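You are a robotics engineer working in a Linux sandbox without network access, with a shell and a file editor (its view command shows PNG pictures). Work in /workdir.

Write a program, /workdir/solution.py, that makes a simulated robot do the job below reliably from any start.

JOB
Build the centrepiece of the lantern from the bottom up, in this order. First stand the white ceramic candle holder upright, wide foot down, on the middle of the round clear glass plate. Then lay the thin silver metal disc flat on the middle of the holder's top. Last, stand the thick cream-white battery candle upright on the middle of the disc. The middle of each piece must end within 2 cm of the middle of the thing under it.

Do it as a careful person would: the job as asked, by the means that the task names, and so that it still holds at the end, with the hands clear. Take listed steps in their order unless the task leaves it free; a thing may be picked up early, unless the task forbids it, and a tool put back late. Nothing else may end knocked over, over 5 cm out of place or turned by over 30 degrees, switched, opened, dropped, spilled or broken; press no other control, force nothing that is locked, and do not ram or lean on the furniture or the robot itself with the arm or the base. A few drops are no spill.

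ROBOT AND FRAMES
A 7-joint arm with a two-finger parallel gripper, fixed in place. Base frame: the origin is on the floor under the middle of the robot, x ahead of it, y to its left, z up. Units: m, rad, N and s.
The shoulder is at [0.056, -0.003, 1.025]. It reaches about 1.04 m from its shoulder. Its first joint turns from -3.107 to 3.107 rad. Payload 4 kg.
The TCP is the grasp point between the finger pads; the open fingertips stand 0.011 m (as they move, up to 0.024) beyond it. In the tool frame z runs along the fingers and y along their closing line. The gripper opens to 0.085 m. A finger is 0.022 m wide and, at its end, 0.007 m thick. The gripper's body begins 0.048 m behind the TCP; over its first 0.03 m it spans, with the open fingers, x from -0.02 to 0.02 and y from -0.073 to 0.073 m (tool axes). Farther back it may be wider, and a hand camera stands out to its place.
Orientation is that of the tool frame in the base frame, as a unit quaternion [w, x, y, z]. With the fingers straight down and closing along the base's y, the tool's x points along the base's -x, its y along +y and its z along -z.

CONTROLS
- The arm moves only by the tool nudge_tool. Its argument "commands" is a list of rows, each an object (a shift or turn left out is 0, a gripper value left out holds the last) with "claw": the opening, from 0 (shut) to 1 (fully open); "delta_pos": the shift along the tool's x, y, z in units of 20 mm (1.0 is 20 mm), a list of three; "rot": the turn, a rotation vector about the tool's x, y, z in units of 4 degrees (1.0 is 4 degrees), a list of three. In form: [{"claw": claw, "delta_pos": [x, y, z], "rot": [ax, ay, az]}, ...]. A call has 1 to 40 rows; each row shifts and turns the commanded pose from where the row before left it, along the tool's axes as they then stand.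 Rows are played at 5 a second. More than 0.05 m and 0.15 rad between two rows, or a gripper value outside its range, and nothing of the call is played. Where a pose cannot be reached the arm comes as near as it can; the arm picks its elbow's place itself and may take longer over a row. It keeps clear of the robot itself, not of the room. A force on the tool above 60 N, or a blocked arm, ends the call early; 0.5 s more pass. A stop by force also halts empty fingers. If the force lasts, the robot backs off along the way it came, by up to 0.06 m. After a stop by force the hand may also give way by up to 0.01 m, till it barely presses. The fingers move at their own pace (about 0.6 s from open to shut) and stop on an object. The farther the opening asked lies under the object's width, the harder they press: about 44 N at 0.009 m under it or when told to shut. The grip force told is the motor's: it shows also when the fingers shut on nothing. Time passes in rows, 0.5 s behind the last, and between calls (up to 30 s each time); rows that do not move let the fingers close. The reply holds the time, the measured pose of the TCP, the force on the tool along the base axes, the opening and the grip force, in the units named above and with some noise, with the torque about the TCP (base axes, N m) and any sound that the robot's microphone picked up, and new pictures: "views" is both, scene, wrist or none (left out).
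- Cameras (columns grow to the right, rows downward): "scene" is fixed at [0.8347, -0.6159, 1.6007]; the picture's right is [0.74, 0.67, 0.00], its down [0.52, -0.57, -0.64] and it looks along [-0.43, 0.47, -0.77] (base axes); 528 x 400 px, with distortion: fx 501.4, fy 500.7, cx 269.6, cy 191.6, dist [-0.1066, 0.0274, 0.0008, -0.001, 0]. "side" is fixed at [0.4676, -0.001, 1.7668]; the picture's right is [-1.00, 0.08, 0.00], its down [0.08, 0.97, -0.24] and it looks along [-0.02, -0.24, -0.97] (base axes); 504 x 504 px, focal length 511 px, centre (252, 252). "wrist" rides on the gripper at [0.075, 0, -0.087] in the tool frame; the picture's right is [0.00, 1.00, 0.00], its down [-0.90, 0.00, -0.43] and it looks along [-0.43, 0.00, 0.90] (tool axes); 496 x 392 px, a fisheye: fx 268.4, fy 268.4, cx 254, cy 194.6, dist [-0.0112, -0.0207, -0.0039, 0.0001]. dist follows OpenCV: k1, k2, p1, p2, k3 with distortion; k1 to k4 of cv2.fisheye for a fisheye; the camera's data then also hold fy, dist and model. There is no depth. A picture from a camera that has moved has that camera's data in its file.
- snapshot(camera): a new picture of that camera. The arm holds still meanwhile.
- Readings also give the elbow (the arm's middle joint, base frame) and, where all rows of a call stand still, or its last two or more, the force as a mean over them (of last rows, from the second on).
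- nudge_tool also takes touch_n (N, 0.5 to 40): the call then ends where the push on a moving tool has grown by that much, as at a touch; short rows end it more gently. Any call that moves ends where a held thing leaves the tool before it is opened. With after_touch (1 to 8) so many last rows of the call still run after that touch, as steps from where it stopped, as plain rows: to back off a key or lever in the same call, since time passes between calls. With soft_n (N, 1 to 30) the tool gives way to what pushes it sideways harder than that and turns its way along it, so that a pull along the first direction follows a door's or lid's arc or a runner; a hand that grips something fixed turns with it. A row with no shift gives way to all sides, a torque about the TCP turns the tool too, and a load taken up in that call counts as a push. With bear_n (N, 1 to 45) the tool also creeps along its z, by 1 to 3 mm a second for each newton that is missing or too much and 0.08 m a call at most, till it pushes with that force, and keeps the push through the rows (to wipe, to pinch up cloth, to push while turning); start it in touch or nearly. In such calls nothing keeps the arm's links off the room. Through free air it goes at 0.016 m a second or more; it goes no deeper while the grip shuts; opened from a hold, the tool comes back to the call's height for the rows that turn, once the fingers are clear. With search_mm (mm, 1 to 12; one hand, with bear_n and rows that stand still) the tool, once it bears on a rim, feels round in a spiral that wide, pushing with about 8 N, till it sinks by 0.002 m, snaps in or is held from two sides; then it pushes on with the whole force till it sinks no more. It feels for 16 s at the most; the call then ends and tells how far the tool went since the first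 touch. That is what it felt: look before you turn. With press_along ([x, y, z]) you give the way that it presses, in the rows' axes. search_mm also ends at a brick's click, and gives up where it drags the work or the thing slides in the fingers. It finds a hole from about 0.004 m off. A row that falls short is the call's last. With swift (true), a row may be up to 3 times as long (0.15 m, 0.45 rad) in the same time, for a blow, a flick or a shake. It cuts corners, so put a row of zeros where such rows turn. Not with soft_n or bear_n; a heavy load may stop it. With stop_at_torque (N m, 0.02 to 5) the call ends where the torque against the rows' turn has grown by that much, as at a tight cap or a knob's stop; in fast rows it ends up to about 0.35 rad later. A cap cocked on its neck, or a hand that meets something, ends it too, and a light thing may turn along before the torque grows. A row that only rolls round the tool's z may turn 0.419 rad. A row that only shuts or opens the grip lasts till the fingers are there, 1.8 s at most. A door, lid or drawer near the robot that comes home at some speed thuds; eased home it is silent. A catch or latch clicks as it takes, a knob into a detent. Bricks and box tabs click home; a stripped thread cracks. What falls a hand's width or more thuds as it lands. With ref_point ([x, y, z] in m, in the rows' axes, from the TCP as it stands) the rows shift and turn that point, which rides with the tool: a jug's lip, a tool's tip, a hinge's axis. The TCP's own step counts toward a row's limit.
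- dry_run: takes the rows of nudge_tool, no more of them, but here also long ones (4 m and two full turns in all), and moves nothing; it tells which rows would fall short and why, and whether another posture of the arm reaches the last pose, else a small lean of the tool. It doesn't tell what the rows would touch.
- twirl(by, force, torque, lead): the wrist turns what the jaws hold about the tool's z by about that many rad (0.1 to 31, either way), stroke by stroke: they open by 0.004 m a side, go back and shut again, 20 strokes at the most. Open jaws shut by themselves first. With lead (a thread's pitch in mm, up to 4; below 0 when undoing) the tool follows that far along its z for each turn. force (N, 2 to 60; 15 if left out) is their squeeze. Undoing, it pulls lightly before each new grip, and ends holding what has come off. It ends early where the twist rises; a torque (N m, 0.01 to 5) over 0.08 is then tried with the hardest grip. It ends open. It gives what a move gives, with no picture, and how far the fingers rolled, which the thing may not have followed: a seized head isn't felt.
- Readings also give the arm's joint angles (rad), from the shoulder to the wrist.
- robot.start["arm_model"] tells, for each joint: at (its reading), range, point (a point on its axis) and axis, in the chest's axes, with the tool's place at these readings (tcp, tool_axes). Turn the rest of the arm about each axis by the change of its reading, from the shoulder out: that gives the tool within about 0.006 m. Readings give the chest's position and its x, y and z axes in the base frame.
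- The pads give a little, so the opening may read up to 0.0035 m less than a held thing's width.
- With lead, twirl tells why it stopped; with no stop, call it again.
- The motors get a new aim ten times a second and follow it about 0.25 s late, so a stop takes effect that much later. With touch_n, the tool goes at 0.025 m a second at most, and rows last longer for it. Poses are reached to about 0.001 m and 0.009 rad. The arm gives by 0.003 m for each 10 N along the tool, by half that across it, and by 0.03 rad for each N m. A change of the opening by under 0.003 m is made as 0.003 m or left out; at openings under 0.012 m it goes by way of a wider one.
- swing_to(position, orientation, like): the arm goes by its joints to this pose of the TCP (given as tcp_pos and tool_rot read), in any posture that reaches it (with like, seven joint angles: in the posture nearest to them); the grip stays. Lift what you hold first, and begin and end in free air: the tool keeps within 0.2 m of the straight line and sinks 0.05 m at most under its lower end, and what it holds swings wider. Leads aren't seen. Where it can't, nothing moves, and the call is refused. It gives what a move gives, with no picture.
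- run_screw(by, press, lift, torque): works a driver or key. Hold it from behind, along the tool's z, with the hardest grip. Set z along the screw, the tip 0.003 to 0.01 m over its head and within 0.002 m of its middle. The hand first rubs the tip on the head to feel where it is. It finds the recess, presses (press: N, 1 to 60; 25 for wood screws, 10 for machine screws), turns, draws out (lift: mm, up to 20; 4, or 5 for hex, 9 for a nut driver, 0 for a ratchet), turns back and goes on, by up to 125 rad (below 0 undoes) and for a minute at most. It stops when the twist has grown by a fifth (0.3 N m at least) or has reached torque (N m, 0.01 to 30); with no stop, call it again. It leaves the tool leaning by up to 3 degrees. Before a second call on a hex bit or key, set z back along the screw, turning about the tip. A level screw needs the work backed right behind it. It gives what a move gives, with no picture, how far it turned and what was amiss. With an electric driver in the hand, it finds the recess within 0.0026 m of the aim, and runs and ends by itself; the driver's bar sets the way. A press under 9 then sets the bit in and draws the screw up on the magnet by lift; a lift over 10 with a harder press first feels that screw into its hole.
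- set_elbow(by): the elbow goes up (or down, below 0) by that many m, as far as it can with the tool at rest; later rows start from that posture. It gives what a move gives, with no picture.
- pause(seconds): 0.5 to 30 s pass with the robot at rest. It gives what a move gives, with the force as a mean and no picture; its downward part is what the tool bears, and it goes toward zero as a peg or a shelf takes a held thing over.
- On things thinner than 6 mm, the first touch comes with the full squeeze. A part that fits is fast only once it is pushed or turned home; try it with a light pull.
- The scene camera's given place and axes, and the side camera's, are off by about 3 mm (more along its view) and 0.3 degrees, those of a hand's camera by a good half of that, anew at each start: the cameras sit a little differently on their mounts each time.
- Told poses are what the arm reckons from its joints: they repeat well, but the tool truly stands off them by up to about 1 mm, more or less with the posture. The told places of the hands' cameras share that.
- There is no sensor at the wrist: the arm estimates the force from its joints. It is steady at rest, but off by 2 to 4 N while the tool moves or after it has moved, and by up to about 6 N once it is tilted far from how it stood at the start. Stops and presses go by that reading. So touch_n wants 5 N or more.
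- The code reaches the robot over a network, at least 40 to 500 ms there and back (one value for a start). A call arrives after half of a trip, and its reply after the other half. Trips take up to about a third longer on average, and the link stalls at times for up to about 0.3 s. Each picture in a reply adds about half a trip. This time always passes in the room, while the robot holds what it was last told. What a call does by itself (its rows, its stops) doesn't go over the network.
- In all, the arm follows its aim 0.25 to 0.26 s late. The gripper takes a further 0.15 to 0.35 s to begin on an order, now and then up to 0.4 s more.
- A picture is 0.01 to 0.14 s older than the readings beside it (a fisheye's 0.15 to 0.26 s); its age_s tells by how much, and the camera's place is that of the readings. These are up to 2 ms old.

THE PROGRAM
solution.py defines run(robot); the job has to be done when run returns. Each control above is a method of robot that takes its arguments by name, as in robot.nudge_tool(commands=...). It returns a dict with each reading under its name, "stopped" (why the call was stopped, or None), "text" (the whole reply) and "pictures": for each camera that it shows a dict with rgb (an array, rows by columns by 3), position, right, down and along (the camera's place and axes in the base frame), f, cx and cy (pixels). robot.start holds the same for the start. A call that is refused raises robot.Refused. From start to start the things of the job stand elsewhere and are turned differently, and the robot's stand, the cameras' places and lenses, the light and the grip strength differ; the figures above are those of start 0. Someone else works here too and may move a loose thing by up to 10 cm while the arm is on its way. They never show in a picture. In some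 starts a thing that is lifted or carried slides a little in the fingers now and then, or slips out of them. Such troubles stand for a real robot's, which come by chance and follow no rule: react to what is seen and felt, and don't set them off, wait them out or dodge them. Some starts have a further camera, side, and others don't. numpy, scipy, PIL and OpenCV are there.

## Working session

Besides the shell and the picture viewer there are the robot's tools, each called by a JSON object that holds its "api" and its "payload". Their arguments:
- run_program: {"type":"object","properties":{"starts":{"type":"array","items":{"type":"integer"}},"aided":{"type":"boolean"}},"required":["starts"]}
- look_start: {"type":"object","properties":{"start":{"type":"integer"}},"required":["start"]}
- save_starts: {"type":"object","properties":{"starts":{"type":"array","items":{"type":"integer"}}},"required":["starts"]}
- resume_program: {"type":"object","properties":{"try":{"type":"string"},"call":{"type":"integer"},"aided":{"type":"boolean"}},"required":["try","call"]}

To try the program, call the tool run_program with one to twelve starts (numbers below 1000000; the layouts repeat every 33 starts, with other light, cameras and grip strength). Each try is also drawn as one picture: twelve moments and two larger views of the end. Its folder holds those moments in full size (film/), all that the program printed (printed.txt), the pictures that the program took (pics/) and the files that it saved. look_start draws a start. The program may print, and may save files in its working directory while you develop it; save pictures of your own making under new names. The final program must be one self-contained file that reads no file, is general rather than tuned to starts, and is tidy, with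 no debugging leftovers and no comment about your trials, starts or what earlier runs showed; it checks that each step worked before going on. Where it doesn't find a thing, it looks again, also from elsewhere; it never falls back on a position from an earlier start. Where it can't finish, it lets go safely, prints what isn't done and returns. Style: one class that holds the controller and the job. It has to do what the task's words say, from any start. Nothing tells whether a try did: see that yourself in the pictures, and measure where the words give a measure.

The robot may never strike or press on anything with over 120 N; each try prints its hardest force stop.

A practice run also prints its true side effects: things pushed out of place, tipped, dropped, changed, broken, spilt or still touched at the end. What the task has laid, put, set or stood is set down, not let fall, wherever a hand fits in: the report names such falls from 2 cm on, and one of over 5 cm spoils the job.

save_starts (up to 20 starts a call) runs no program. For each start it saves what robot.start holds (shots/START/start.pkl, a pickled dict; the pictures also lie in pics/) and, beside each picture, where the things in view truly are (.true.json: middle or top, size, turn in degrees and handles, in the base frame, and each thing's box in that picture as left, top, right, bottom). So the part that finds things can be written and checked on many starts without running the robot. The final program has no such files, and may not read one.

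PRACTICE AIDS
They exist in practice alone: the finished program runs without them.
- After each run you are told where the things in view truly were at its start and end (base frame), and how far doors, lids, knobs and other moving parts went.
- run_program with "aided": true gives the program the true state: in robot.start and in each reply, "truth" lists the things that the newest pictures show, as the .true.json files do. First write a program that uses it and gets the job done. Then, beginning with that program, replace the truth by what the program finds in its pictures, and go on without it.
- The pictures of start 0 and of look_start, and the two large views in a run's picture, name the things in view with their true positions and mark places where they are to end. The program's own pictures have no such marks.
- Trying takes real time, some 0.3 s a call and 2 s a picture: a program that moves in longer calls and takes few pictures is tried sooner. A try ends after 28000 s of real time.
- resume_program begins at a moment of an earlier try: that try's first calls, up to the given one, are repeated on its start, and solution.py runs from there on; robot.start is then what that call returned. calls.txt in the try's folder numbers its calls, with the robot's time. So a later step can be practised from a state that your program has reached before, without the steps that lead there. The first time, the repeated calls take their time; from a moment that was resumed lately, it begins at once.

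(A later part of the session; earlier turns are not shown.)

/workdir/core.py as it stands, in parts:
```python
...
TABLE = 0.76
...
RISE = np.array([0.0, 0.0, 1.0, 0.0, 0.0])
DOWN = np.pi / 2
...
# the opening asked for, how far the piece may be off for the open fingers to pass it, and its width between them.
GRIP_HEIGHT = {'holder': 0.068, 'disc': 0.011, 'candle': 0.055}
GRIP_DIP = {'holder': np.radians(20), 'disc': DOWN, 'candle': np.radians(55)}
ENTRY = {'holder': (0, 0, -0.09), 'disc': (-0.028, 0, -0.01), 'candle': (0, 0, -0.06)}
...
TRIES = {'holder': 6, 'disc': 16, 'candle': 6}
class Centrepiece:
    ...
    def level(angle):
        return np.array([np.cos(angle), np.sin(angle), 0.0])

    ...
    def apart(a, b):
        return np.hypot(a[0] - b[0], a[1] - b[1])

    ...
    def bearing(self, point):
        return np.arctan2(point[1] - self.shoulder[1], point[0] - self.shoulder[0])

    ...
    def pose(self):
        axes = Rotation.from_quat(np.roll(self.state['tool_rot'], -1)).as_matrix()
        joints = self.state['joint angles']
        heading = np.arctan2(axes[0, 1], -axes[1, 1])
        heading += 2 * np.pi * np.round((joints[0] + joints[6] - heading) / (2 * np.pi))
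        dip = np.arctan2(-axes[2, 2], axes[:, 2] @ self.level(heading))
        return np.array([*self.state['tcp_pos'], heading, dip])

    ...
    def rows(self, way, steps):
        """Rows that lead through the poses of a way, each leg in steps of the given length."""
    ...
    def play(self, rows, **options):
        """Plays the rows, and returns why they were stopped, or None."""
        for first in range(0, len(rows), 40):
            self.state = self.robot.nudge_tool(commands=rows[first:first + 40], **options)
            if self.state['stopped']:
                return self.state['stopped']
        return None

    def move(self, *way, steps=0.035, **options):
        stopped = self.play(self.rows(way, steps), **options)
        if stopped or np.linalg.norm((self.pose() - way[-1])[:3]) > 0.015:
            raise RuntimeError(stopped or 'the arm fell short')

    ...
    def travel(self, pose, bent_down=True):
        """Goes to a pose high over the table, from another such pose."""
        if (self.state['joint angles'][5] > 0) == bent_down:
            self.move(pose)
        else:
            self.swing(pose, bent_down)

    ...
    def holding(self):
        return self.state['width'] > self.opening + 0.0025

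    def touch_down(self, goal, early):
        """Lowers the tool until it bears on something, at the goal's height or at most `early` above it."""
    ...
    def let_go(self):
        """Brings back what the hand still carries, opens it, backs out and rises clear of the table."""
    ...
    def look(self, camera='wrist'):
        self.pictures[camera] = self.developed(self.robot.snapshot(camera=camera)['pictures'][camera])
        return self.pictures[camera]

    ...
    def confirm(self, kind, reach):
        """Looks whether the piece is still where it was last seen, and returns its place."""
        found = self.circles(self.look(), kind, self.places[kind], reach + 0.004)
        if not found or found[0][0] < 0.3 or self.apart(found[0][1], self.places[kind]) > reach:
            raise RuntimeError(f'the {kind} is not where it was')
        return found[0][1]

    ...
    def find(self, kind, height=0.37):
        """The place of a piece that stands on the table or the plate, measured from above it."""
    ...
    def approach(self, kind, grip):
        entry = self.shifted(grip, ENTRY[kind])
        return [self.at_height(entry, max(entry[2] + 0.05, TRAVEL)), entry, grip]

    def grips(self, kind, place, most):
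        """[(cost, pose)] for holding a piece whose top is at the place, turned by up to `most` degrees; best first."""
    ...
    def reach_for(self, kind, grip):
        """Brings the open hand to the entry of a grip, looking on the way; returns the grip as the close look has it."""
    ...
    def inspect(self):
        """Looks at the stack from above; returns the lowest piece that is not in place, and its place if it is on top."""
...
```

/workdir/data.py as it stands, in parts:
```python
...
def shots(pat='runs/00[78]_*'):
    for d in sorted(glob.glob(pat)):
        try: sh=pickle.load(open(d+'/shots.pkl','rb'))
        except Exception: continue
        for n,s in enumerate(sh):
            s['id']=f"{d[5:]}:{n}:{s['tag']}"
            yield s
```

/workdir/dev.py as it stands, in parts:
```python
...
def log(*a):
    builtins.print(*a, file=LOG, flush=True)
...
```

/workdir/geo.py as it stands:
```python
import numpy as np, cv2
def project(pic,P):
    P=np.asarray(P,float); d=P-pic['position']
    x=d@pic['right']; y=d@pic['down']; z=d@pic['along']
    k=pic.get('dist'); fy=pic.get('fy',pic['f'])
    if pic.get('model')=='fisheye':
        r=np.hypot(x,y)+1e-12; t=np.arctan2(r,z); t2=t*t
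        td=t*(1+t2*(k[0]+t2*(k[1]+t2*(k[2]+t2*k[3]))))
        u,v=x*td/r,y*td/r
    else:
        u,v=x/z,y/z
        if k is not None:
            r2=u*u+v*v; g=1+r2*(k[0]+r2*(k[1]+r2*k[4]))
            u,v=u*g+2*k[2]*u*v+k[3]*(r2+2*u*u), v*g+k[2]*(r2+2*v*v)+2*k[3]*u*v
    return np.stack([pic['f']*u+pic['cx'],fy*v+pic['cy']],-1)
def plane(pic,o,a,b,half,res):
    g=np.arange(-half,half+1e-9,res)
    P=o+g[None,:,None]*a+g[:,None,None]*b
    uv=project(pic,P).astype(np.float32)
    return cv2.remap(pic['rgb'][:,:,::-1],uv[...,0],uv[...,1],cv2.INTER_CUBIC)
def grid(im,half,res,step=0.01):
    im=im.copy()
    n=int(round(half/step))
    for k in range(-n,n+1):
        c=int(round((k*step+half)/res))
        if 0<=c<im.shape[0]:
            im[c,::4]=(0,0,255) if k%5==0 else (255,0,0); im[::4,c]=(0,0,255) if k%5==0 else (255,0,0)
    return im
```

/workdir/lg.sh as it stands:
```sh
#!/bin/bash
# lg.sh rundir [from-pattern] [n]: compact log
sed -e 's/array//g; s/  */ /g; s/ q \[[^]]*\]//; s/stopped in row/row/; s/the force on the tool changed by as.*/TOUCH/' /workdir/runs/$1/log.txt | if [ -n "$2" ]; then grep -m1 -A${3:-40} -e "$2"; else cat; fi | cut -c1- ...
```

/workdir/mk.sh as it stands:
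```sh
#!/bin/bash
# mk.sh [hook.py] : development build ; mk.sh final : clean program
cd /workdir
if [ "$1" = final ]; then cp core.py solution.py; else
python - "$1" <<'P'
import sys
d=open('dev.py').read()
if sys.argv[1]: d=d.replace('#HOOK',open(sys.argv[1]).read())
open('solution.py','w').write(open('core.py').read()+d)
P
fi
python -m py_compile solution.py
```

```bash
cd /workdir; ./lg.sh 013_start12 "plan carry the holder" 48 | grep -v "locate [dp]"; echo; ./lg.sh 013_start14 "plan carry the holder" 50 | grep -B9 -A9 "in the way"; echo; ./lg.sh 013_start10 | grep -v play | head -40
```

```text
 plan carry the holder 1.78 [([0.426,-0.292,0.828,0.374,0.349]),([[0.426,-0.292,0.873,0.374,0.349],[0.437,-0.233,0.874,0.414,0.349],[0.651,-0.031,0.877,0.645,0.349]]),([0.651,-0.031,0.832,0.645,0.349])]
 swing [ 0.3469 -0.3227 1.01 0.3737 0.3491] [-1.5 0.6 0. 1.9 2. -1.5 -0.6]
 -> [-1.515, 0.614, 0.028, 1.888, 2.039, -1.497, -0.592]
 play 5 [] [ 0.3472 -0.3226 0.903 0.3766 0.3455] F [0.3, -1.7, -4.0] w 0.0853 0.1 t 27.2 
 look #3 wrist reach_for/confirm/confirm
 confirm holder [] (([ 0.398, -0.247, 0.818]), 0)
## Trouble with the holder: the holder is not where it was
 play 1 [] [ 0.3472 -0.3227 0.9035 0.3756 0.3502] F [0.3, -1.7, -3.9] w 0.0853 0.0 t 28.8 
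 play 11 [] [ 0.2681 -0.3534 1.0103 0.3739 0.3527] F [-0.4, 0.7, -3.9] w 0.0853 0.0 t 31.8 
 swing [ 0.6203 -0.0297 1.0695 -0.0529 1.1345] [-0.1 0.3 0. 1.5 -0. 0.9 -0. ]
 -> [-0.026, 0.302, 0.038, 1.515, -0.016, 0.888, 0.014]
 look #4 wrist inspect/find/look_over
 locate holder z0.879 [0.01, 0.0] None 
 locate candle z0.962 [0.14, 0.12] None 
INSPECT ('holder', None) {'holder': 1, 'disc': 0, 'candle': 0} [(([ 0.398, -0.247, 0.818]), 0), (([ 0.458, -0.487, 0.762]), 0), (([ 0.631, -0.254, 0.811]), 0), (([ 0.651, -0.03 , 0.762]), 0)]
 play 7 [] [ 0.6009 -0.24 1.0196 -0.4223 1.1345] F [1.4, 0.4, -1.6] w 0.0853 0.2 t 43.4 
 look #5 wrist stand_holder/find/look_over
 locate candle z0.840 [0.78, 0.23] [ 0.6308 -0.2558 0.84 ] [-0.2 -1.8]
 play 6 [] [ 0.4014 -0.2736 1.0198 -0.6635 1.1298] F [0.4, -0.5, -2.7] w 0.0853 0.1 t 46.1 
 look #6 wrist stand_holder/find/look_over
 locate holder z0.875 [0.79, 0.18] [ 0.3995 -0.2468 0.875 ] [1.5 0.2]
 play 2 [] [ 0.3744 -0.228 1.0195 -0.6325 1.1341] F [0.8, 0.4, -2.1] w 0.0853 0.0 t 48.0 
 look #7 wrist stand_holder/find/look_over
 locate holder z0.875 [0.79, 0.05] [ 0.3954 -0.2468 0.875 ] [-2.6 0.2]
 grips holder [(0.1, 0.7), (0.2, 0.9), (0.3, 0.5)]
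 grips holder [(0.2, 1.0), (0.2, 1.2), (0.3, 1.4)]
 plan carry the holder 1.43 [([0.395,-0.247,0.828,0.587,0.349]),([[0.395,-0.247,0.873,0.587,0.349],[0.651,-0.03,0.877,0.648,0.349]]),([0.651,-0.03,0.832,0.648,0.349])]
 swing [ 0.325 -0.2937 1.01 0.5872 0.3491] [-1.5 0.7 0. 1.8 2.2 -1.6 -0.6]
 -> [-1.499, 0.649, 0.033, 1.801, 2.194, -1.623, -0.567]
 play 5 [] [ 0.3243 -0.2929 0.9033 0.5872 0.3427] F [0.2, -0.2, -1.7] w 0.0853 0.1 t 64.9 
 look #8 wrist reach_for/confirm/confirm
 confirm holder (0.74, ([ 0. , -1.6]), ([-2.6, -1.4])) (([ 0.398, -0.247, 0.818]), 0)
 play 9 ['touch_n'] [ 0.3257 -0.2958 0.8591 0.5873 0.3482] F [0.1, 0.2, -3.4] w 0.0853 0.0 t 68.0 
 look #9 wrist reach_for/confirm/confirm
 confirm holder (0.73, ([-0.8, -0.8]), ([-3.4, -2.2])) (([ 0.398, -0.247, 0.818]), 0)
 play 8 [] [ 0.3949 -0.2481 0.8278 0.5919 0.355 ] F [0.6, -3.2, -1.5] w 0.0853 0.1 t 71.1 
 look #10 wrist stand_holder/confirm/confirm
 confirm holder (0.81, ([ 0. , -0.8]), ([-2.6, -2.2])) (([ 0.398, -0.247, 0.818]), 0)
 play 1 [] [ 0.3948 -0.2485 0.8277 0.5913 0.3568] F [0.2, -2.6, -2.0] w 0.042 36.1 t 74.3 
 play 20 [] [ 0.6517 -0.0292 0.8778 0.6493 0.342 ] F [-0.6, -0.5, -6.6] w 0.0404 35.9 t 79.1 
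 play 22 ['touch_n'] [ 0.6518 -0.0302 0.8607 0.6486 0.3464] F [-0.7, -0.2, -1.9] w 0.0404 35.7 t 81.3 row 7: TOUCH
 play 18 ['touch_n'] [ 0.6513 -0.0303 0.8607 0.6473 0.3407] F [-1.2, 0.1, -2.3] w 0.0404 35.6 t 82.8 row 3: TOUCH
 touch above 28.7 [ 0.6515 -0.0296 0.832 0.6481 0.3491]
## Trouble with the holder: something is in the way under the hand
 play 17 [] [ 0.394 -0.2477 0.8709 0.5929 0.3635] F [-0.8, -0.9, -4.1] w 0.0404 35.2 t 87.0 
 play 21 ['touch_n'] [ 0.394 -0.2479 0.8579 0.5924 0.3646] F [-0.2, -0.4, -2.4] w 0.0404 35.8 t 88.9 row 6: TOUCH
 play 18 ['touch_n'] [ 0.3942 -0.2483 0.8579 0.5915 0.363 ] F [0.0, -0.5, -1.2] w 0.0404 36.0 t 90.3 row 2: TOUCH

 confirm holder (0.65, ([1.6, 0. ]), ([ 1.4, -1.6])) (([ 0.486, -0.356, 0.818]), 0)
 play 8 [] [ 0.4853 -0.3572 0.8281 -0.0011 0.3526] F [-0.8, 0.6, -1.5] w 0.0852 0.0 t 52.1 
 look #10 wrist stand_holder/confirm/confirm
 confirm holder (0.81, ([2.4, 0.8]), ([ 2.2, -0.8])) (([ 0.486, -0.356, 0.818]), 0)
 play 1 [] [ 0.4854 -0.3574 0.8282 -0.0044 0.3526] F [-0.5, 0.0, -1.6] w 0.0423 34.7 t 54.3 
 play 18 [] [ 0.6021 -0.0813 0.8765 0.5499 0.3476] F [-1.9, -0.4, -4.2] w 0.0405 34.1 t 58.4 
 play 22 ['touch_n'] [ 0.6026 -0.082 0.8618 0.5491 0.3427] F [-0.8, -0.3, -1.5] w 0.0405 33.7 t 60.3 row 7: TOUCH
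 play 18 ['touch_n'] [ 0.603 -0.082 0.862 0.5513 0.3488] F [0.2, -0.8, -1.9] w 0.0405 33.8 t 61.4 row 3: TOUCH
 touch above 30.0 [ 0.6033 -0.0821 0.832 0.5479 0.3491]
## Trouble with the holder: something is in the way under the hand
 play 16 [] [ 0.4852 -0.3574 0.8673 -0.0066 0.3526] F [0.5, -1.5, -3.6] w 0.0405 33.8 t 65.2 
 play 20 ['touch_n'] [ 0.4848 -0.3572 0.8604 -0.0034 0.3582] F [0.0, -2.6, -2.4] w 0.0405 33.6 t 66.7 row 5: TOUCH
 play 19 ['touch_n'] [ 0.4846 -0.3578 0.8602 -0.0061 0.3582] F [1.3, -1.5, -1.8] w 0.0405 33.3 t 67.8 row 3: TOUCH
 touch above 32.0 [ 0.4854 -0.3574 0.8282 -0.0044 0.3526]
 play 1 [] [ 0.4852 -0.3569 0.86 -0.0044 0.3582] F [0.8, -1.7, -2.9] w 0.0852 0.3 t 69.1 

 look #0 wrist inspect/find/look_over
 locate plate z0.764 [0.59, 0.18] [ 0.4412 -0.4819 0.764 ] [2.2 0.1]
 locate holder z0.879 [0.01, 0.0] None 
 locate disc z0.882 [0.0, 0.0] None 
 locate candle z0.962 [0.15, 0.11] None 
INSPECT ('holder', None) {'holder': 0, 'disc': 0, 'candle': 0} [(([ 0.026, -0.68 , 0.818]), 0), (([ 0.139, -0.485, 0.762]), 0), (([ 0.266, -0.633, 0.811]), 0), (([ 0.439, -0.482, 0.762]), 0)]
 look #1 wrist stand_holder/find/look_over
 locate candle z0.840 [0.42, 0.36] [ 0.271 -0.632 0.84 ] [5. 1.]
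 look #2 wrist stand_holder/find/look_over
 locate holder z0.875 [0.42, 0.25] None 
 look #3 wrist stand_holder/find/look_over
 locate holder z0.875 [0.08, 0.02] None 
 look #4 scene stand_holder/find/guesses
 look #5 wrist stand_holder/find/guesses
 look #6 side stand_holder/find/guesses
 look #7 wrist stand_holder/find/look_over
 locate holder z0.875 [0.36, 0.28] None 
 look #8 wrist stand_holder/find/look_over
 locate holder z0.875 [0.05, 0.04] None 
 look #9 wrist stand_holder/find/look_over
 locate holder z0.875 [0.1, 0.01] None 
 look #10 wrist find/guesses/look_over
 look #11 wrist find/guesses/look_over
 look #12 wrist stand_holder/find/look_over
 locate holder z0.875 [0.11, 0.06] None 
 look #13 wrist find/guesses/look_over
 look #14 wrist find/guesses/look_over
 look #15 wrist stand_holder/find/look_over
 locate holder z0.875 [0.09, 0.07] None 
 look #16 wrist find/guesses/look_over
 look #17 wrist stand_holder/find/look_over
 locate holder z0.875 [0.15, 0.1] None 
 look #18 wrist find/guesses/look_over
 look #19 wrist stand_holder/find/look_over
 locate holder z0.875 [0.17, 0.15] None 
## Giving up: the holder is nowhere to be seen
## left ['holder', 'disc', 'candle'] t 44
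```

View /workdir/runs/013_start12/film.png

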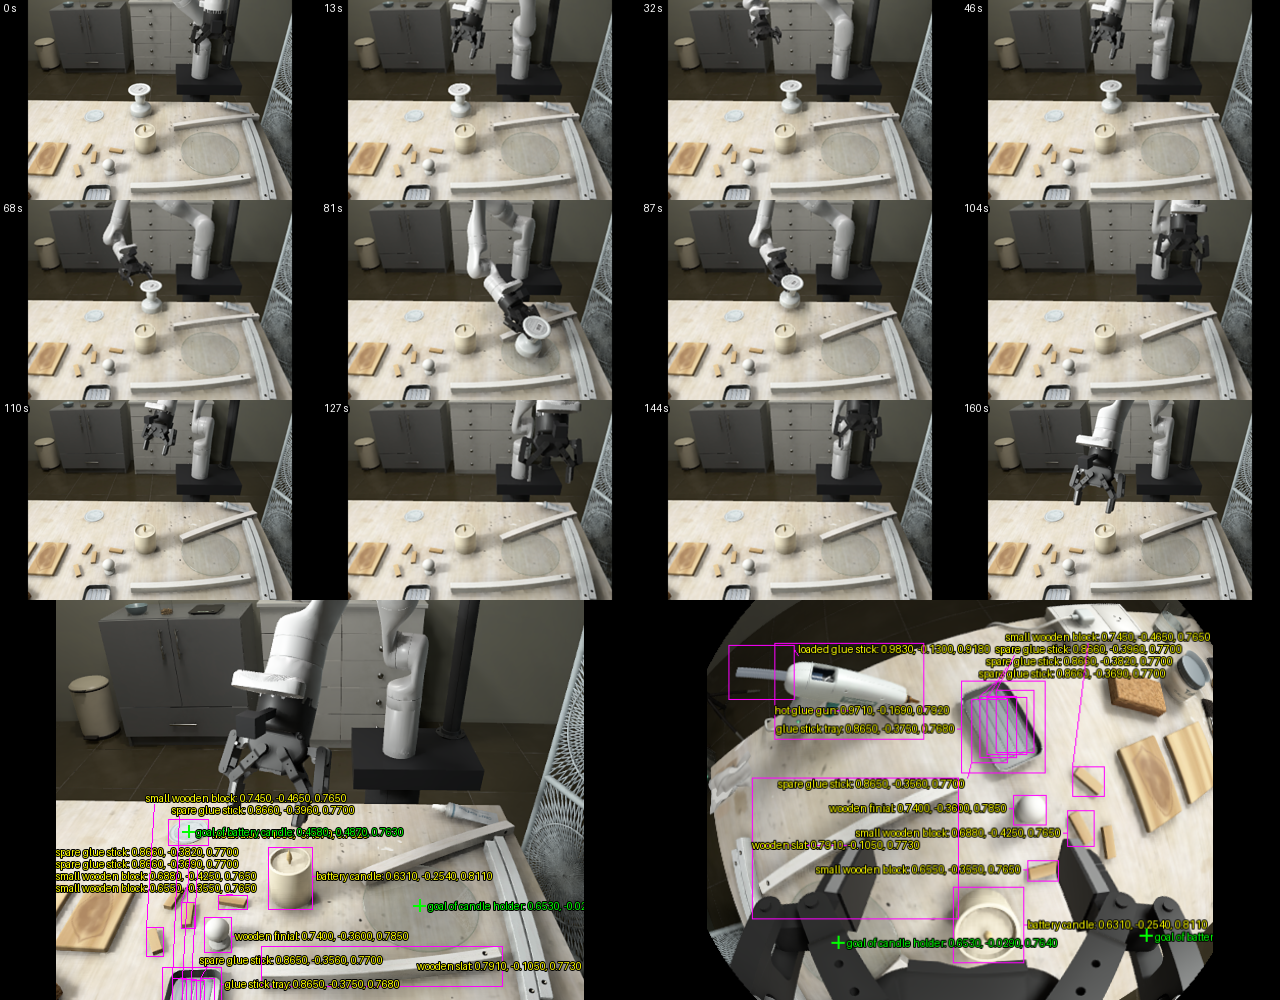

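```bash
cd /workdir; cat > t5.py <<'E'
import pickle,cv2,numpy as np
from geo import *
ims=[]
for d,i in (('013_start12',9),('013_start14',9)):
    s=pickle.load(open(f'runs/{d}/shots.pkl','rb'))[i]; pic=s['pic']; c=s['truth']['holder']['pos']
    a=np.cross(c-pic['position'],[0,0,1]); a/=np.linalg.norm(a)
    ims.append(grid(plane(pic,np.array([*c[:2],.82]),a,np.array([0,0,-1.]),.07,.00028),.07,.00028))
s=pickle.load(open('runs/013_start12/shots.pkl','rb'))
sc=pickle.load(open('shots/12/start.pkl','rb'))['pictures']['scene']; c=np.array([.424,-.292,.82]); a=np.cross(c-sc['position'],[0,0,1]); a/=np.linalg.norm(a)
ims.append(grid(plane(sc,c,a,np.array([0,0,-1.]),.07,.00028),.07,.00028))
top=np.hstack(ims)
sh=pickle.load(open('runs/013_start10/shots.pkl','rb'))
bot=np.hstack([cv2.resize(sh[i]['pic']['rgb'][:,:,::-1],(501,396)) for i in (1,2,7)])
cv2.imwrite('v/a.png',np.vstack([top,bot]))
E
python t5.py
```

```text
(no output)
```

View /workdir/v/a.png

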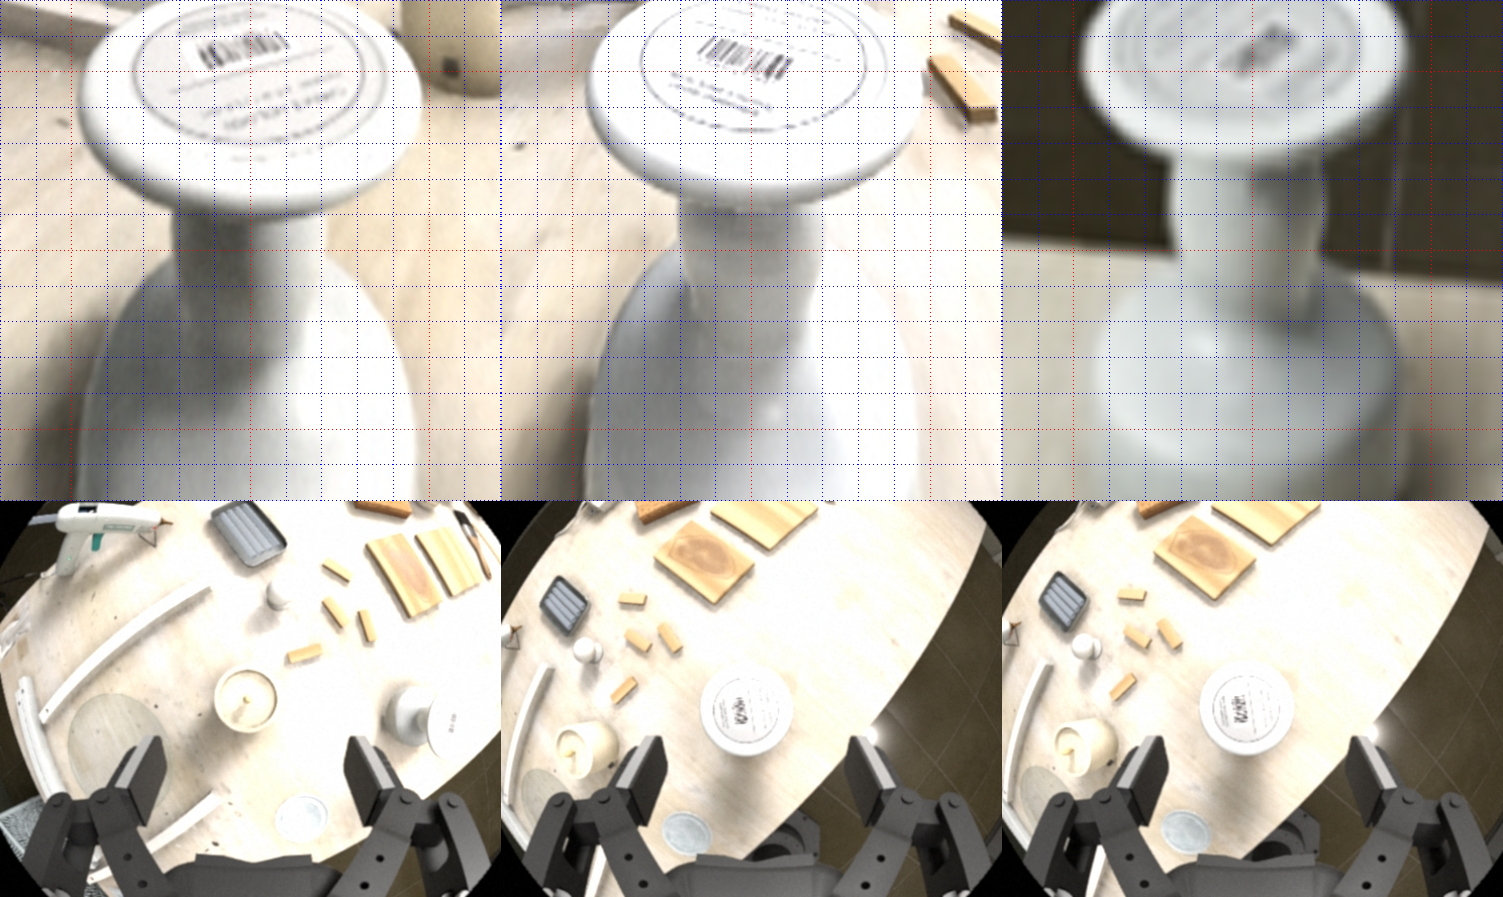

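```bash
cd /workdir; cat > h_grip.py <<'E'
class Exp(Dev):
    def where(self, k):
        self.look(); t = self.truth[k]; p = self.pose()
        d = t['pos'] - p[:3]
        return f"fwd {d @ self.level(p[3]) * 1000:.0f} lat {d @ self.level(p[3] + DOWN) * 1000:.0f} z {d[2] * 1000:.0f} tilt {t['tilt']} w {self.state['width']} f {self.state['finger_force']}"

    def build(self):
        self.tries = dict.fromkeys(TRIES, 1)
        self.inspect()
        for dip, h, back in ((8, 0.084, 0.006), (20, 0.068, 0), (20, 0.078, 0.009), (2, 0.086, 0.004)):
            GRIP_DIP['holder'] = np.radians(dip); GRIP_HEIGHT['holder'] = h
            for attempt in range(2):
                try:
                    self.find('candle'); holder = self.find('holder')
                    grip = self.reach_for('holder', self.grips('holder', holder, 110)[0][1])
                    grip[:2] = self.truth['holder']['pos'][:2] - back * self.level(grip[3])[:2]
                    self.move(grip, steps=0.012); self.grip(0)
                    log('EXP', dip, h, back, self.where('holder'))
                    spot = grip + [*(0.05 * (self.level(self.bearing(grip)) if self.apart(grip, self.shoulder) < 0.55 else np.zeros(3))), 0, 0]
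                    self.move(grip + 0.06 * RISE, spot + 0.06 * RISE, steps=0.012)
                    last = None
                    for i in range(8):
                        self.state = self.robot.pause(seconds=2.5)
                        log('EXP   ', self.where('holder'))
                        if not self.holding(): break
                    if self.holding():
                        self.touch_down(spot, 0.06)
                        log('EXP down %.0f' % ((self.pose()[2] - grip[2]) * 1000), self.where('holder'))
                        self.grip(0.06); log('EXP loose', self.where('holder'))
                        low = spot.copy(); low[2] = TABLE + 0.068
                        low[:2] -= 0.6 * max(0, self.pose()[2] - grip[2]) * self.level(grip[3])[:2]
                        self.move(low, steps=0.004); log('EXP lowered', self.where('holder'))
                    self.let_go(); log('EXP after', self.where('holder'))
                    break
                except RuntimeError as e:
                    log('EXP trouble', e); self.let_go()
                except LookupError:
                    return ['lost']
        return []
JOB = Exp
E
./mk.sh h_grip.py
```

```text
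(no output)
```

{"api": "run_program", "payload": {"starts": [0,14], "aided": true}}

```text
start 0: the program ran to its end; ended at 292 s after 155 calls; force stops 0; side effects: none; picture: runs/014_start0/film.png
truly, at the start (base frame, m): candle holder middle [0.566, -0.347, 0.818], turned -29.0 degrees; round glass plate top [0.651, -0.03, 0.764], turned 0.0 degrees; metal disc middle [0.413, -0.478, 0.762], turned -120.0 degrees; battery candle middle [0.691, -0.254, 0.811], turned -77.0 degrees; metal disc top [0.413, -0.478, 0.763], turned -120.0 degrees; small wooden block middle [0.655, -0.355, 0.765], turned 80.0 degrees; small wooden block middle [0.65, -0.46, 0.765], turned -12.0 degrees; adhesive tube cap middle [0.387, 0.047, 0.779], turned -9.0 degrees
truly, at the end (base frame, m): candle holder middle [0.551, -0.341, 0.818], turned -35.0 degrees; round glass plate top [0.651, -0.03, 0.764], turned 0.0 degrees; metal disc middle [0.413, -0.478, 0.762], turned -120.0 degrees; battery candle middle [0.691, -0.254, 0.811], turned -77.0 degrees; metal disc top [0.413, -0.478, 0.763], turned -120.0 degrees; small wooden block middle [0.655, -0.355, 0.765], turned 80.0 degrees; wooden finial middle [0.74, -0.36, 0.785], turned 0.0 degrees; small wooden block middle [0.688, -0.425, 0.765], turned 8.0 degrees; small wooden block middle [0.65, -0.46, 0.765], turned -12.0 degrees; round glass plate middle [0.651, -0.03, 0.762], turned 0.0 degrees; wooden slat middle [0.5, 0.019, 0.773], turned 101.0 degrees; wooden slat middle [0.791, -0.105, 0.773], turned 96.0 degrees; small wooden block middle [0.745, -0.465, 0.765], turned 30.0 degrees; adhesive tube cap middle [0.387, 0.047, 0.779], turned -9.0 degrees; spare glue stick middle [0.865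, -0.356, 0.77], turned 93.0 degrees; spare glue stick middle [0.866, -0.369, 0.77], turned 94.0 degrees
truly, parts that move: loaded glue stick slides from 0 (shut) to 134 (open) mm: 0 at the start, 0 to 0 on the way, 0 at the end; battery candle button slides from 0 (shut) to 3 (open) mm: -0 at the start, -0 to -0 on the way, -0 at the end
left [] t 292

start 14: the program ran to its end; ended at 280 s after 166 calls; force stops 0; side effects: none; picture: runs/014_start14/film.png
truly, at the start (base frame, m): candle holder middle [0.501, -0.442, 0.818], turned -1.0 degrees; round glass plate top [0.601, -0.08, 0.764], turned 0.0 degrees; metal disc middle [0.332, -0.363, 0.762], turned 7.0 degrees; battery candle middle [0.7, -0.31, 0.811], turned 0.0 degrees; metal disc top [0.332, -0.363, 0.763], turned 7.0 degrees; wooden slat middle [0.45, -0.031, 0.773], turned 101.0 degrees; adhesive tube cap middle [0.337, -0.003, 0.779], turned -9.0 degrees; craft adhesive tube middle [0.346, 0.059, 0.771], turned -9.0 degrees; wooden slat middle [0.621, 0.087, 0.773], turned -5.0 degrees; wooden slat middle [0.635, 0.065, 0.773], turned -5.0 degrees; round glass plate middle [0.601, -0.08, 0.762], turned 0.0 degrees; wooden slat middle [0.741, -0.155, 0.773], turned 96.0 degrees
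truly, at the end (base frame, m): candle holder middle [0.475, -0.494, 0.818], turned 4.0 degrees; round glass plate top [0.601, -0.08, 0.764], turned 0.0 degrees; metal disc middle [0.332, -0.363, 0.762], turned 7.0 degrees; battery candle middle [0.7, -0.31, 0.811], turned 0.0 degrees; metal disc top [0.332, -0.363, 0.763], turned 7.0 degrees; small wooden block middle [0.605, -0.405, 0.765], turned 80.0 degrees; small wooden block middle [0.6, -0.51, 0.765], turned -12.0 degrees; small wooden block middle [0.638, -0.475, 0.765], turned 8.0 degrees; battery candle button middle [0.661, -0.31, 0.778], slid to -0.0 (shut 0.0, open 0.003); wooden finial middle [0.69, -0.41, 0.785], turned 0.0 degrees; small wooden block middle [0.695, -0.515, 0.765], turned 30.0 degrees; wooden plaque middle [0.65, -0.63, 0.767], turned 0.0 degrees; round glass plate middle [0.601, -0.08, 0.762], turned 0.0 degrees; spare glue stick middle [0.815, -0.406, 0.77], turned 93.0 degrees; spare glue stick middle [0.816, -0.419, 0.77], turned 94.0 degrees; spare glue stick middle [0.816, -0.432, 0.77], turned 94.0 degrees
truly, parts that move: battery candle button slides from 0 (shut) to 3 (open) mm: -0 at the start, -0 to -0 on the way, -0 at the end; loaded glue stick slides from 0 (shut) to 134 (open) mm: 0 at the start, 0 to 0 on the way, 0 at the end
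left [] t 280
```

```bash
cd /workdir; for d in runs/014_*; do echo $d; grep EXP $d/log.txt | cut -c5-90 | awk '{k=$0; sub(/ w .*/,"",k); if(k!=p) print; p=k}'; done
```

```text
runs/014_start0
8 0.084 0.006 fwd 6 lat -0 z -26 tilt 0 w 0.0425 f 43.5
   fwd 7 lat 0 z -26 tilt 0 w 0.0425 f 43.7
   fwd 6 lat 0 z -26 tilt 0 w 0.0425 f 43.4
   fwd 7 lat 0 z -26 tilt 0 w 0.0425 f 43.1
down 0 fwd 6 lat -0 z -26 tilt 0 w 0.0425 f 43.1
loose fwd 6 lat -0 z -26 tilt 0 w 0.0598 f 0.0
lowered fwd 9 lat -2 z -9 tilt 0 w 0.0598 f 0.2
after fwd 98 lat -2 z -193 tilt 0 w 0.0853 f 0.1
20 0.068 0 fwd 0 lat -0 z -11 tilt 0 w 0.0425 f 43.1
   fwd -2 lat 1 z -31 tilt 15 w 0.0408 f 43.2
down 31 fwd -2 lat 1 z -32 tilt 15 w 0.0408 f 42.5
loose fwd -3 lat 8 z -33 tilt 12 w 0.0605 f 0.1
lowered fwd 3 lat 9 z -10 tilt 0 w 0.0605 f 0.1
after fwd 87 lat 9 z -193 tilt 0 w 0.0853 f 0.0
20 0.078 0.009 fwd 9 lat 1 z -21 tilt 0 w 0.0428 f 43.6
   fwd 9 lat 0 z -20 tilt 0 w 0.0428 f 43.9
down 0 fwd 9 lat -0 z -20 tilt 0 w 0.0428 f 44.1
loose fwd 9 lat -0 z -20 tilt 0 w 0.0595 f 0.0
lowered fwd 10 lat -0 z -10 tilt 0 w 0.0595 f 0.1
after fwd 95 lat -1 z -192 tilt 0 w 0.0853 f 0.1
2 0.086 0.004 fwd 5 lat -0 z -28 tilt 0 w 0.0411 f 43.4
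   fwd 4 lat 0 z -28 tilt 0 w 0.0411 f 43.0
down 0 fwd 4 lat 0 z -28 tilt 0 w 0.0411 f 42.8
loose fwd 4 lat 0 z -28 tilt 0 w 0.0598 f 0.1
lowered fwd 5 lat -1 z -10 tilt 0 w 0.0598 f 0.1
after fwd 95 lat 1 z -192 tilt 0 w 0.0847 f 0.0
runs/014_start14
8 0.084 0.006 fwd 7 lat 0 z -26 tilt 0 w 0.042 f 34.6
   fwd 7 lat -0 z -26 tilt 0 w 0.042 f 34.5
down -0 fwd 7 lat 0 z -26 tilt 0 w 0.042 f 34.6
loose fwd 7 lat 0 z -26 tilt 0 w 0.06 f 0.0
lowered fwd 7 lat -0 z -10 tilt 0 w 0.06 f 0.0
after fwd 96 lat 1 z -192 tilt 0 w 0.0852 f 0.1
trouble the holder is not where it was
20 0.068 0 fwd -1 lat -0 z -10 tilt 0 w 0.042 f 34.7
   fwd 1 lat 0 z -32 tilt 12 w 0.0405 f 33.5
down 29 fwd 1 lat -0 z -32 tilt 11 w 0.0405 f 33.3
loose fwd -2 lat -4 z -33 tilt 9 w 0.0597 f 0.1
lowered fwd 6 lat -5 z -10 tilt 0 w 0.0597 f 0.1
after fwd 90 lat -6 z -192 tilt 0 w 0.0852 f 0.0
20 0.078 0.009 fwd 11 lat 0 z -20 tilt 0 w 0.0423 f 34.5
   fwd 10 lat 1 z -19 tilt 1 w 0.0423 f 34.5
down -0 fwd 10 lat 0 z -20 tilt 0 w 0.0423 f 34.5
loose fwd 10 lat 0 z -20 tilt 0 w 0.0597 f 0.1
lowered fwd 10 lat 2 z -11 tilt 0 w 0.0597 f 0.1
after fwd 94 lat 3 z -193 tilt 0 w 0.0852 f 0.1
2 0.086 0.004 fwd 3 lat 0 z -27 tilt 0 w 0.0411 f 34.6
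   fwd 4 lat 0 z -27 tilt 0 w 0.0411 f 34.5
down -1 fwd 4 lat 0 z -27 tilt 0 w 0.0411 f 34.8
loose fwd 4 lat 0 z -27 tilt 0 w 0.0604 f 0.1
lowered fwd 5 lat -0 z -10 tilt 0 w 0.0604 f 0.0
after fwd 96 lat 0 z -192 tilt 0 w 0.0852 f 0.0
```

```bash
cd /workdir; python - <<'E'
s=open('core.py').read()
def rep(a,b):
    global s
    assert s.count(a)==1,(s.count(a),a); s=s.replace(a,b)
rep("GRIP_HEIGHT = {'holder': 0.068,","GRIP_HEIGHT = {'holder': 0.084,")
rep("GRIP_DIP = {'holder': np.radians(20),","GRIP_DIP = {'holder': np.radians(8),")
open('core.py','w').write(s)
E
cat > h_grip2.py <<'E'
class Exp(Dev):
    def where(self, k):
        self.look(); t = self.truth[k]; p = self.pose()
        d = t['pos'] - p[:3]
        return f"fwd {d @ self.level(p[3]) * 1000:.0f} lat {d @ self.level(p[3] + DOWN) * 1000:.0f} z {d[2] * 1000:.0f} tilt {t['tilt']} w {self.state['width']} f {self.state['finger_force']}"

    def build(self):
        self.tries = dict.fromkeys(TRIES, 1)
        self.inspect()
        for dip, h, ask in ((55, 0.055, 0.062), (25, 0.045, 0.062), (55, 0.055, 0.068), (45, 0.052, 0.0)) * 2:
            GRIP_DIP['candle'] = np.radians(dip); GRIP_HEIGHT['candle'] = h
            for attempt in range(2):
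                try:
                    self.find('holder'); candle = self.find('candle')
                    grip = self.grips('candle', candle, 60)[0][1]
                    above, entry, _ = self.approach('candle', grip)
                    self.travel(above, dip > 30); self.move(entry + 0.045 * RISE); self.move(entry, steps=0.012); self.confirm('candle', 0.01)
                    grip[:2] = self.truth['candle']['pos'][:2]
                    self.move(grip, steps=0.01); self.grip(ask)
                    log('EXP', dip, h, ask, self.where('candle'))
                    t0 = self.state['clock']
                    self.play(self.rows([grip + 0.07 * RISE], 0.02))
                    for i in range(7):
                        log('EXP   t%.0f' % (self.state['clock'] - t0), self.where('candle'))
                        if not self.holding() or self.state['width'] < 0.06: break
                        self.state = self.robot.pause(seconds=2.5)
                    else:
                        self.touch_down(grip, 0.06)
                    self.let_go(); log('EXP after', self.where('candle'))
                    if self.truth['candle']['tilt'] > 20: return ['tipped']
                    break
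                except RuntimeError as e:
                    log('EXP trouble', e); self.let_go()
                except LookupError:
                    return ['lost']
        return []
JOB = Exp
E
./mk.sh h_grip2.py
```

```text
(no output)
```

{"api": "run_program", "payload": {"starts": [0,14,1], "aided": true}}

```text
start 0: the program ran to its end; ended at 415 s after 228 calls; force stops 0; side effects: none; picture: runs/015_start0/film.png
truly, at the start (base frame, m): candle holder middle [0.566, -0.347, 0.818], turned -29.0 degrees; round glass plate top [0.651, -0.03, 0.764], turned 0.0 degrees; metal disc middle [0.413, -0.478, 0.762], turned -120.0 degrees; battery candle middle [0.691, -0.254, 0.811], turned -77.0 degrees; metal disc top [0.413, -0.478, 0.763], turned -120.0 degrees; small wooden block middle [0.655, -0.355, 0.765], turned 80.0 degrees; small wooden block middle [0.65, -0.46, 0.765], turned -12.0 degrees; adhesive tube cap middle [0.387, 0.047, 0.779], turned -9.0 degrees
truly, at the end (base frame, m): candle holder middle [0.566, -0.347, 0.818], turned -29.0 degrees; round glass plate top [0.651, -0.03, 0.764], turned 0.0 degrees; metal disc middle [0.413, -0.478, 0.762], turned -120.0 degrees; battery candle middle [0.693, -0.255, 0.811], turned -52.0 degrees; metal disc top [0.413, -0.478, 0.763], turned -120.0 degrees; wooden finial middle [0.74, -0.36, 0.785], turned 0.0 degrees; small wooden block middle [0.655, -0.355, 0.765], turned 80.0 degrees; wooden slat middle [0.791, -0.105, 0.773], turned 96.0 degrees; round glass plate middle [0.651, -0.03, 0.762], turned 0.0 degrees; small wooden block middle [0.688, -0.425, 0.765], turned 8.0 degrees; loaded glue stick middle [0.983, -0.13, 0.918], slid to 0.0 (shut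 0.0, open 0.134); small wooden block middle [0.65, -0.46, 0.765], turned -12.0 degrees; spare glue stick middle [0.865, -0.356, 0.77], turned 93.0 degrees; spare glue stick middle [0.866, -0.369, 0.77], turned 94.0 degrees; wooden slat middle [0.5, 0.019, 0.773], turned 101.0 degrees; glue stick tray middle [0.865, -0.375, 0.768], turned 4.0 degrees
truly, parts that move: loaded glue stick slides from 0 (shut) to 134 (open) mm: 0 at the start, 0 to 0 on the way, 0 at the end; battery candle button slides from 0 (shut) to 3 (open) mm: -0 at the start, -0 to -0 on the way, -0 at the end; glue gun trigger turns from 0 (shut) to 20 (open) degrees: -0 at the start, -0 to -0 on the way, -0 at the end
left [] t 414

start 14: the program ran to its end; ended at 363 s after 234 calls; force stops 0; side effects: none; picture: runs/015_start14/film.png
truly, at the start (base frame, m): candle holder middle [0.501, -0.442, 0.818], turned -1.0 degrees; round glass plate top [0.601, -0.08, 0.764], turned 0.0 degrees; metal disc middle [0.332, -0.363, 0.762], turned 7.0 degrees; battery candle middle [0.7, -0.31, 0.811], turned 0.0 degrees; metal disc top [0.332, -0.363, 0.763], turned 7.0 degrees; wooden slat middle [0.45, -0.031, 0.773], turned 101.0 degrees; adhesive tube cap middle [0.337, -0.003, 0.779], turned -9.0 degrees; craft adhesive tube middle [0.346, 0.059, 0.771], turned -9.0 degrees; wooden slat middle [0.621, 0.087, 0.773], turned -5.0 degrees; wooden slat middle [0.635, 0.065, 0.773], turned -5.0 degrees; round glass plate middle [0.601, -0.08, 0.762], turned 0.0 degrees; wooden slat middle [0.741, -0.155, 0.773], turned 96.0 degrees
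truly, at the end (base frame, m): candle holder middle [0.501, -0.442, 0.818], turned -1.0 degrees; round glass plate top [0.601, -0.08, 0.764], turned 0.0 degrees; metal disc middle [0.332, -0.363, 0.762], turned 7.0 degrees; battery candle middle [0.711, -0.325, 0.811], turned -10.0 degrees; metal disc top [0.332, -0.363, 0.763], turned 7.0 degrees; battery candle button middle [0.673, -0.318, 0.778], slid to -0.0 (shut 0.0, open 0.003); wooden finial middle [0.69, -0.41, 0.785], turned 0.0 degrees; small wooden block middle [0.605, -0.405, 0.765], turned 80.0 degrees; small wooden block middle [0.638, -0.475, 0.765], turned 8.0 degrees; wooden slat middle [0.743, -0.155, 0.773], turned 97.0 degrees; spare glue stick middle [0.815, -0.406, 0.77], turned 93.0 degrees; spare glue stick middle [0.816, -0.419, 0.77], turned 94.0 degrees; spare glue stick middle [0.816, -0.432, 0.77], turned 94.0 degrees; glue stick tray middle [0.815, -0.425, 0.768], turned 4.0 degrees; small wooden block middle [0.6, -0.51, 0.765], turned -12.0 degrees; small wooden block middle [0.695, -0.515, 0.765], turned 30.0 degrees
truly, parts that move: battery candle button slides from 0 (shut) to 3 (open) mm: -0 at the start, -0 to -0 on the way, -0 at the end; loaded glue stick slides from 0 (shut) to 134 (open) mm: 0 at the start, 0 to 0 on the way, 0 at the end; glue gun stand turns from 0 (shut) to 120 (open) degrees: -0 at the start, -0 to -0 on the way, -0 at the end
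left [] t 363

start 1: the program ran to its end; ended at 313 s after 176 calls; force stops 0; side effects: none; picture: runs/015_start1/film.png
truly, at the start (base frame, m): candle holder middle [0.327, -0.584, 0.818], turned -34.0 degrees; round glass plate top [0.475, -0.446, 0.764], turned -45.0 degrees; metal disc middle [0.128, -0.441, 0.762], turned 179.0 degrees; battery candle middle [0.382, -0.679, 0.811], turned -45.0 degrees; metal disc top [0.128, -0.441, 0.763], turned 179.0 degrees
truly, at the end (base frame, m): candle holder middle [0.315, -0.569, 0.818], turned -33.0 degrees; round glass plate top [0.475, -0.446, 0.764], turned -45.0 degrees; metal disc middle [0.128, -0.441, 0.762], turned 179.0 degrees; battery candle middle [0.38, -0.697, 0.821], turned -49.0 degrees; metal disc top [0.128, -0.441, 0.763], turned 179.0 degrees; wooden finial middle [0.304, -0.742, 0.785], turned -45.0 degrees; small wooden block middle [0.247, -0.679, 0.765], turned 35.0 degrees; small wooden block middle [0.221, -0.752, 0.765], turned -37.0 degrees; spare glue stick middle [0.395, -0.828, 0.77], turned 48.0 degrees; spare glue stick middle [0.387, -0.838, 0.77], turned 49.0 degrees; spare glue stick middle [0.377, -0.847, 0.77], turned 49.0 degrees; glue stick tray middle [0.382, -0.841, 0.768], turned -41.0 degrees; spare glue stick middle [0.368, -0.857, 0.77], turned 49.0 degrees; wooden slat middle [0.524, -0.601, 0.773], turned 53.0 degrees; small wooden block middle [0.233, -0.82, 0.765], turned -15.0 degrees; small wooden block middle [0.17, -0.75, 0.765], turned -57.0 degrees
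truly, parts that move: loaded glue stick slides from 0 (shut) to 134 (open) mm: 0 at the start, 0 to 0 on the way, 0 at the end; glue gun stand turns from 0 (shut) to 120 (open) degrees: -0 at the start, -0 to -0 on the way, -0 at the end; glue gun trigger turns from 0 (shut) to 20 (open) degrees: -0 at the start, -0 to -0 on the way, -0 at the end; battery candle button slides from 0 (shut) to 3 (open) mm: -0 at the start, -0 to -0 on the way, -0 at the end
left ['tipped'] t 312
```

```bash
cd /workdir; for d in runs/015_*; do echo $d; grep EXP $d/log.txt | cut -c5-90 | awk '{k=$0; sub(/ w .*/,"",k); sub(/.* z /,"",k); if(k!=p || $0 !~ /^ /) print; p=k}'; done
```

```text
runs/015_start0
55 0.055 0.062 fwd -0 lat -0 z -4 tilt 0 w 0.0724 f 40.7
  t2 fwd 2 lat -0 z -74 tilt 0 w 0.0619 f 0.1
after fwd 54 lat 0 z -198 tilt 0 w 0.0853 f 0.1
25 0.045 0.062 fwd -1 lat -0 z 5 tilt 0 w 0.0717 f 37.4
  t2 fwd -1 lat 1 z 7 tilt 1 w 0.0717 f 36.6
  t5 fwd -1 lat 0 z 6 tilt 1 w 0.0717 f 37.4
after fwd 82 lat 0 z -199 tilt 0 w 0.0853 f 0.0
55 0.055 0.068 fwd -0 lat 0 z -3 tilt 0 w 0.0717 f 13.0
after fwd 52 lat 1 z -199 tilt 0 w 0.0853 f 0.0
45 0.052 0.0 fwd 1 lat -0 z -1 tilt 0 w 0.0724 f 43.7
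  t2 fwd -0 lat 1 z -0 tilt 0 w 0.0724 f 43.5
  t5 fwd 1 lat 0 z -1 tilt 0 w 0.0724 f 43.3
after fwd 64 lat 1 z -198 tilt 0 w 0.0853 f 0.1
55 0.055 0.062 fwd 1 lat -1 z -3 tilt 0 w 0.0717 f 37.8
  t2 fwd 1 lat 0 z -3 tilt 1 w 0.0717 f 37.8
  t5 fwd 1 lat 1 z -4 tilt 1 w 0.0717 f 37.4
after fwd 52 lat 2 z -199 tilt 0 w 0.0847 f 0.1
25 0.045 0.062 fwd 0 lat 1 z 6 tilt 0 w 0.0724 f 40.1
after fwd 81 lat 2 z -197 tilt 0 w 0.0847 f 0.0
55 0.055 0.068 fwd 0 lat 0 z -4 tilt 0 w 0.0724 f 15.8
  t2 fwd 0 lat 1 z -3 tilt 0 w 0.0724 f 16.2
after fwd 53 lat -0 z -199 tilt 0 w 0.0853 f 0.0
45 0.052 0.0 fwd -0 lat 0 z -2 tilt 0 w 0.0724 f 43.7
  t2 fwd -0 lat 0 z -1 tilt 0 w 0.0724 f 43.4
after fwd 64 lat 1 z -198 tilt 0 w 0.0853 f 0.0
runs/015_start1
trouble stopped in row 6: the arm was blocked (hand on something outside); the command
trouble the arm fell short
25 0.045 0.062 fwd 1 lat -0 z 5 tilt 0 w 0.072 f 35.3
  t2 fwd 11 lat 9 z -64 tilt 0 w 0.0619 f 0.0
after fwd 94 lat 9 z -199 tilt 0 w 0.0851 f 0.1
55 0.055 0.068 fwd -0 lat 0 z -3 tilt 0 w 0.072 f 13.0
  t2 fwd -0 lat 0 z -4 tilt 1 w 0.072 f 13.5
after fwd 52 lat -0 z -199 tilt 0 w 0.0851 f 0.1
45 0.052 0.0 fwd 3 lat 1 z 3 tilt 1 w 0.072 f 40.5
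after fwd 67 lat 0 z -199 tilt 0 w 0.0851 f 0.1
55 0.055 0.062 fwd 0 lat 0 z -4 tilt 0 w 0.072 f 36.9
after fwd 52 lat -1 z -198 tilt 0 w 0.0848 f 0.1
25 0.045 0.062 fwd 1 lat 0 z 5 tilt 0 w 0.0717 f 35.3
  t2 fwd 1 lat 0 z 6 tilt 0 w 0.0717 f 35.2
  t5 fwd 1 lat -0 z 5 tilt 0 w 0.0717 f 35.6
after fwd 83 lat 0 z -198 tilt 0 w 0.0851 f 0.1
55 0.055 0.068 fwd 1 lat 1 z -4 tilt 0 w 0.0717 f 16.1
  t2 fwd -7 lat -1 z -64 tilt 26 w 0.068 f 0.1
after fwd 44 lat -1 z -189 tilt 26 w 0.0848 f 0.0
runs/015_start14
55 0.055 0.062 fwd 0 lat 0 z -4 tilt 0 w 0.0724 f 32.4
  t1 fwd 1 lat 0 z -3 tilt 1 w 0.0724 f 31.8
  t4 fwd 1 lat 0 z -4 tilt 1 w 0.0724 f 32.1
after fwd 53 lat 1 z -200 tilt 0 w 0.0852 f 0.0
25 0.045 0.062 fwd 0 lat 0 z 6 tilt 0 w 0.0721 f 29.7
  t1 fwd 1 lat -0 z 7 tilt 1 w 0.0721 f 30.3
after fwd 82 lat 0 z -199 tilt 0 w 0.0848 f 0.0
55 0.055 0.068 fwd 1 lat 0 z -4 tilt 0 w 0.0724 f 17.1
  t2 fwd 6 lat -16 z -75 tilt 0 w 0.068 f 1.4
after fwd 58 lat -16 z -199 tilt 0 w 0.0852 f 0.2
45 0.052 0.0 fwd 0 lat -0 z -1 tilt 0 w 0.0716 f 34.7
  t2 fwd 1 lat 0 z 0 tilt 0 w 0.0716 f 34.2
  t5 fwd 1 lat 0 z -1 tilt 0 w 0.0716 f 34.6
after fwd 66 lat -0 z -197 tilt 0 w 0.0848 f 0.1
55 0.055 0.062 fwd -0 lat 1 z -4 tilt 0 w 0.0724 f 33.1
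  t2 fwd -1 lat 0 z -3 tilt 0 w 0.0724 f 32.9
after fwd 53 lat -0 z -199 tilt 0 w 0.0852 f 0.0
25 0.045 0.062 fwd -1 lat -0 z 5 tilt 0 w 0.0716 f 28.9
  t1 fwd -0 lat -0 z 6 tilt 0 w 0.0716 f 29.0
after fwd 82 lat -1 z -199 tilt 0 w 0.0852 f 0.0
55 0.055 0.068 fwd 0 lat -0 z -4 tilt 0 w 0.0724 f 20.8
after fwd 52 lat 0 z -200 tilt 0 w 0.0848 f 0.1
45 0.052 0.0 fwd 0 lat 1 z -1 tilt 0 w 0.0721 f 35.0
  t2 fwd -2 lat 0 z -46 tilt 2 w 0.0716 f 33.9
after fwd 62 lat 0 z -199 tilt 0 w 0.0852 f 0.0
```

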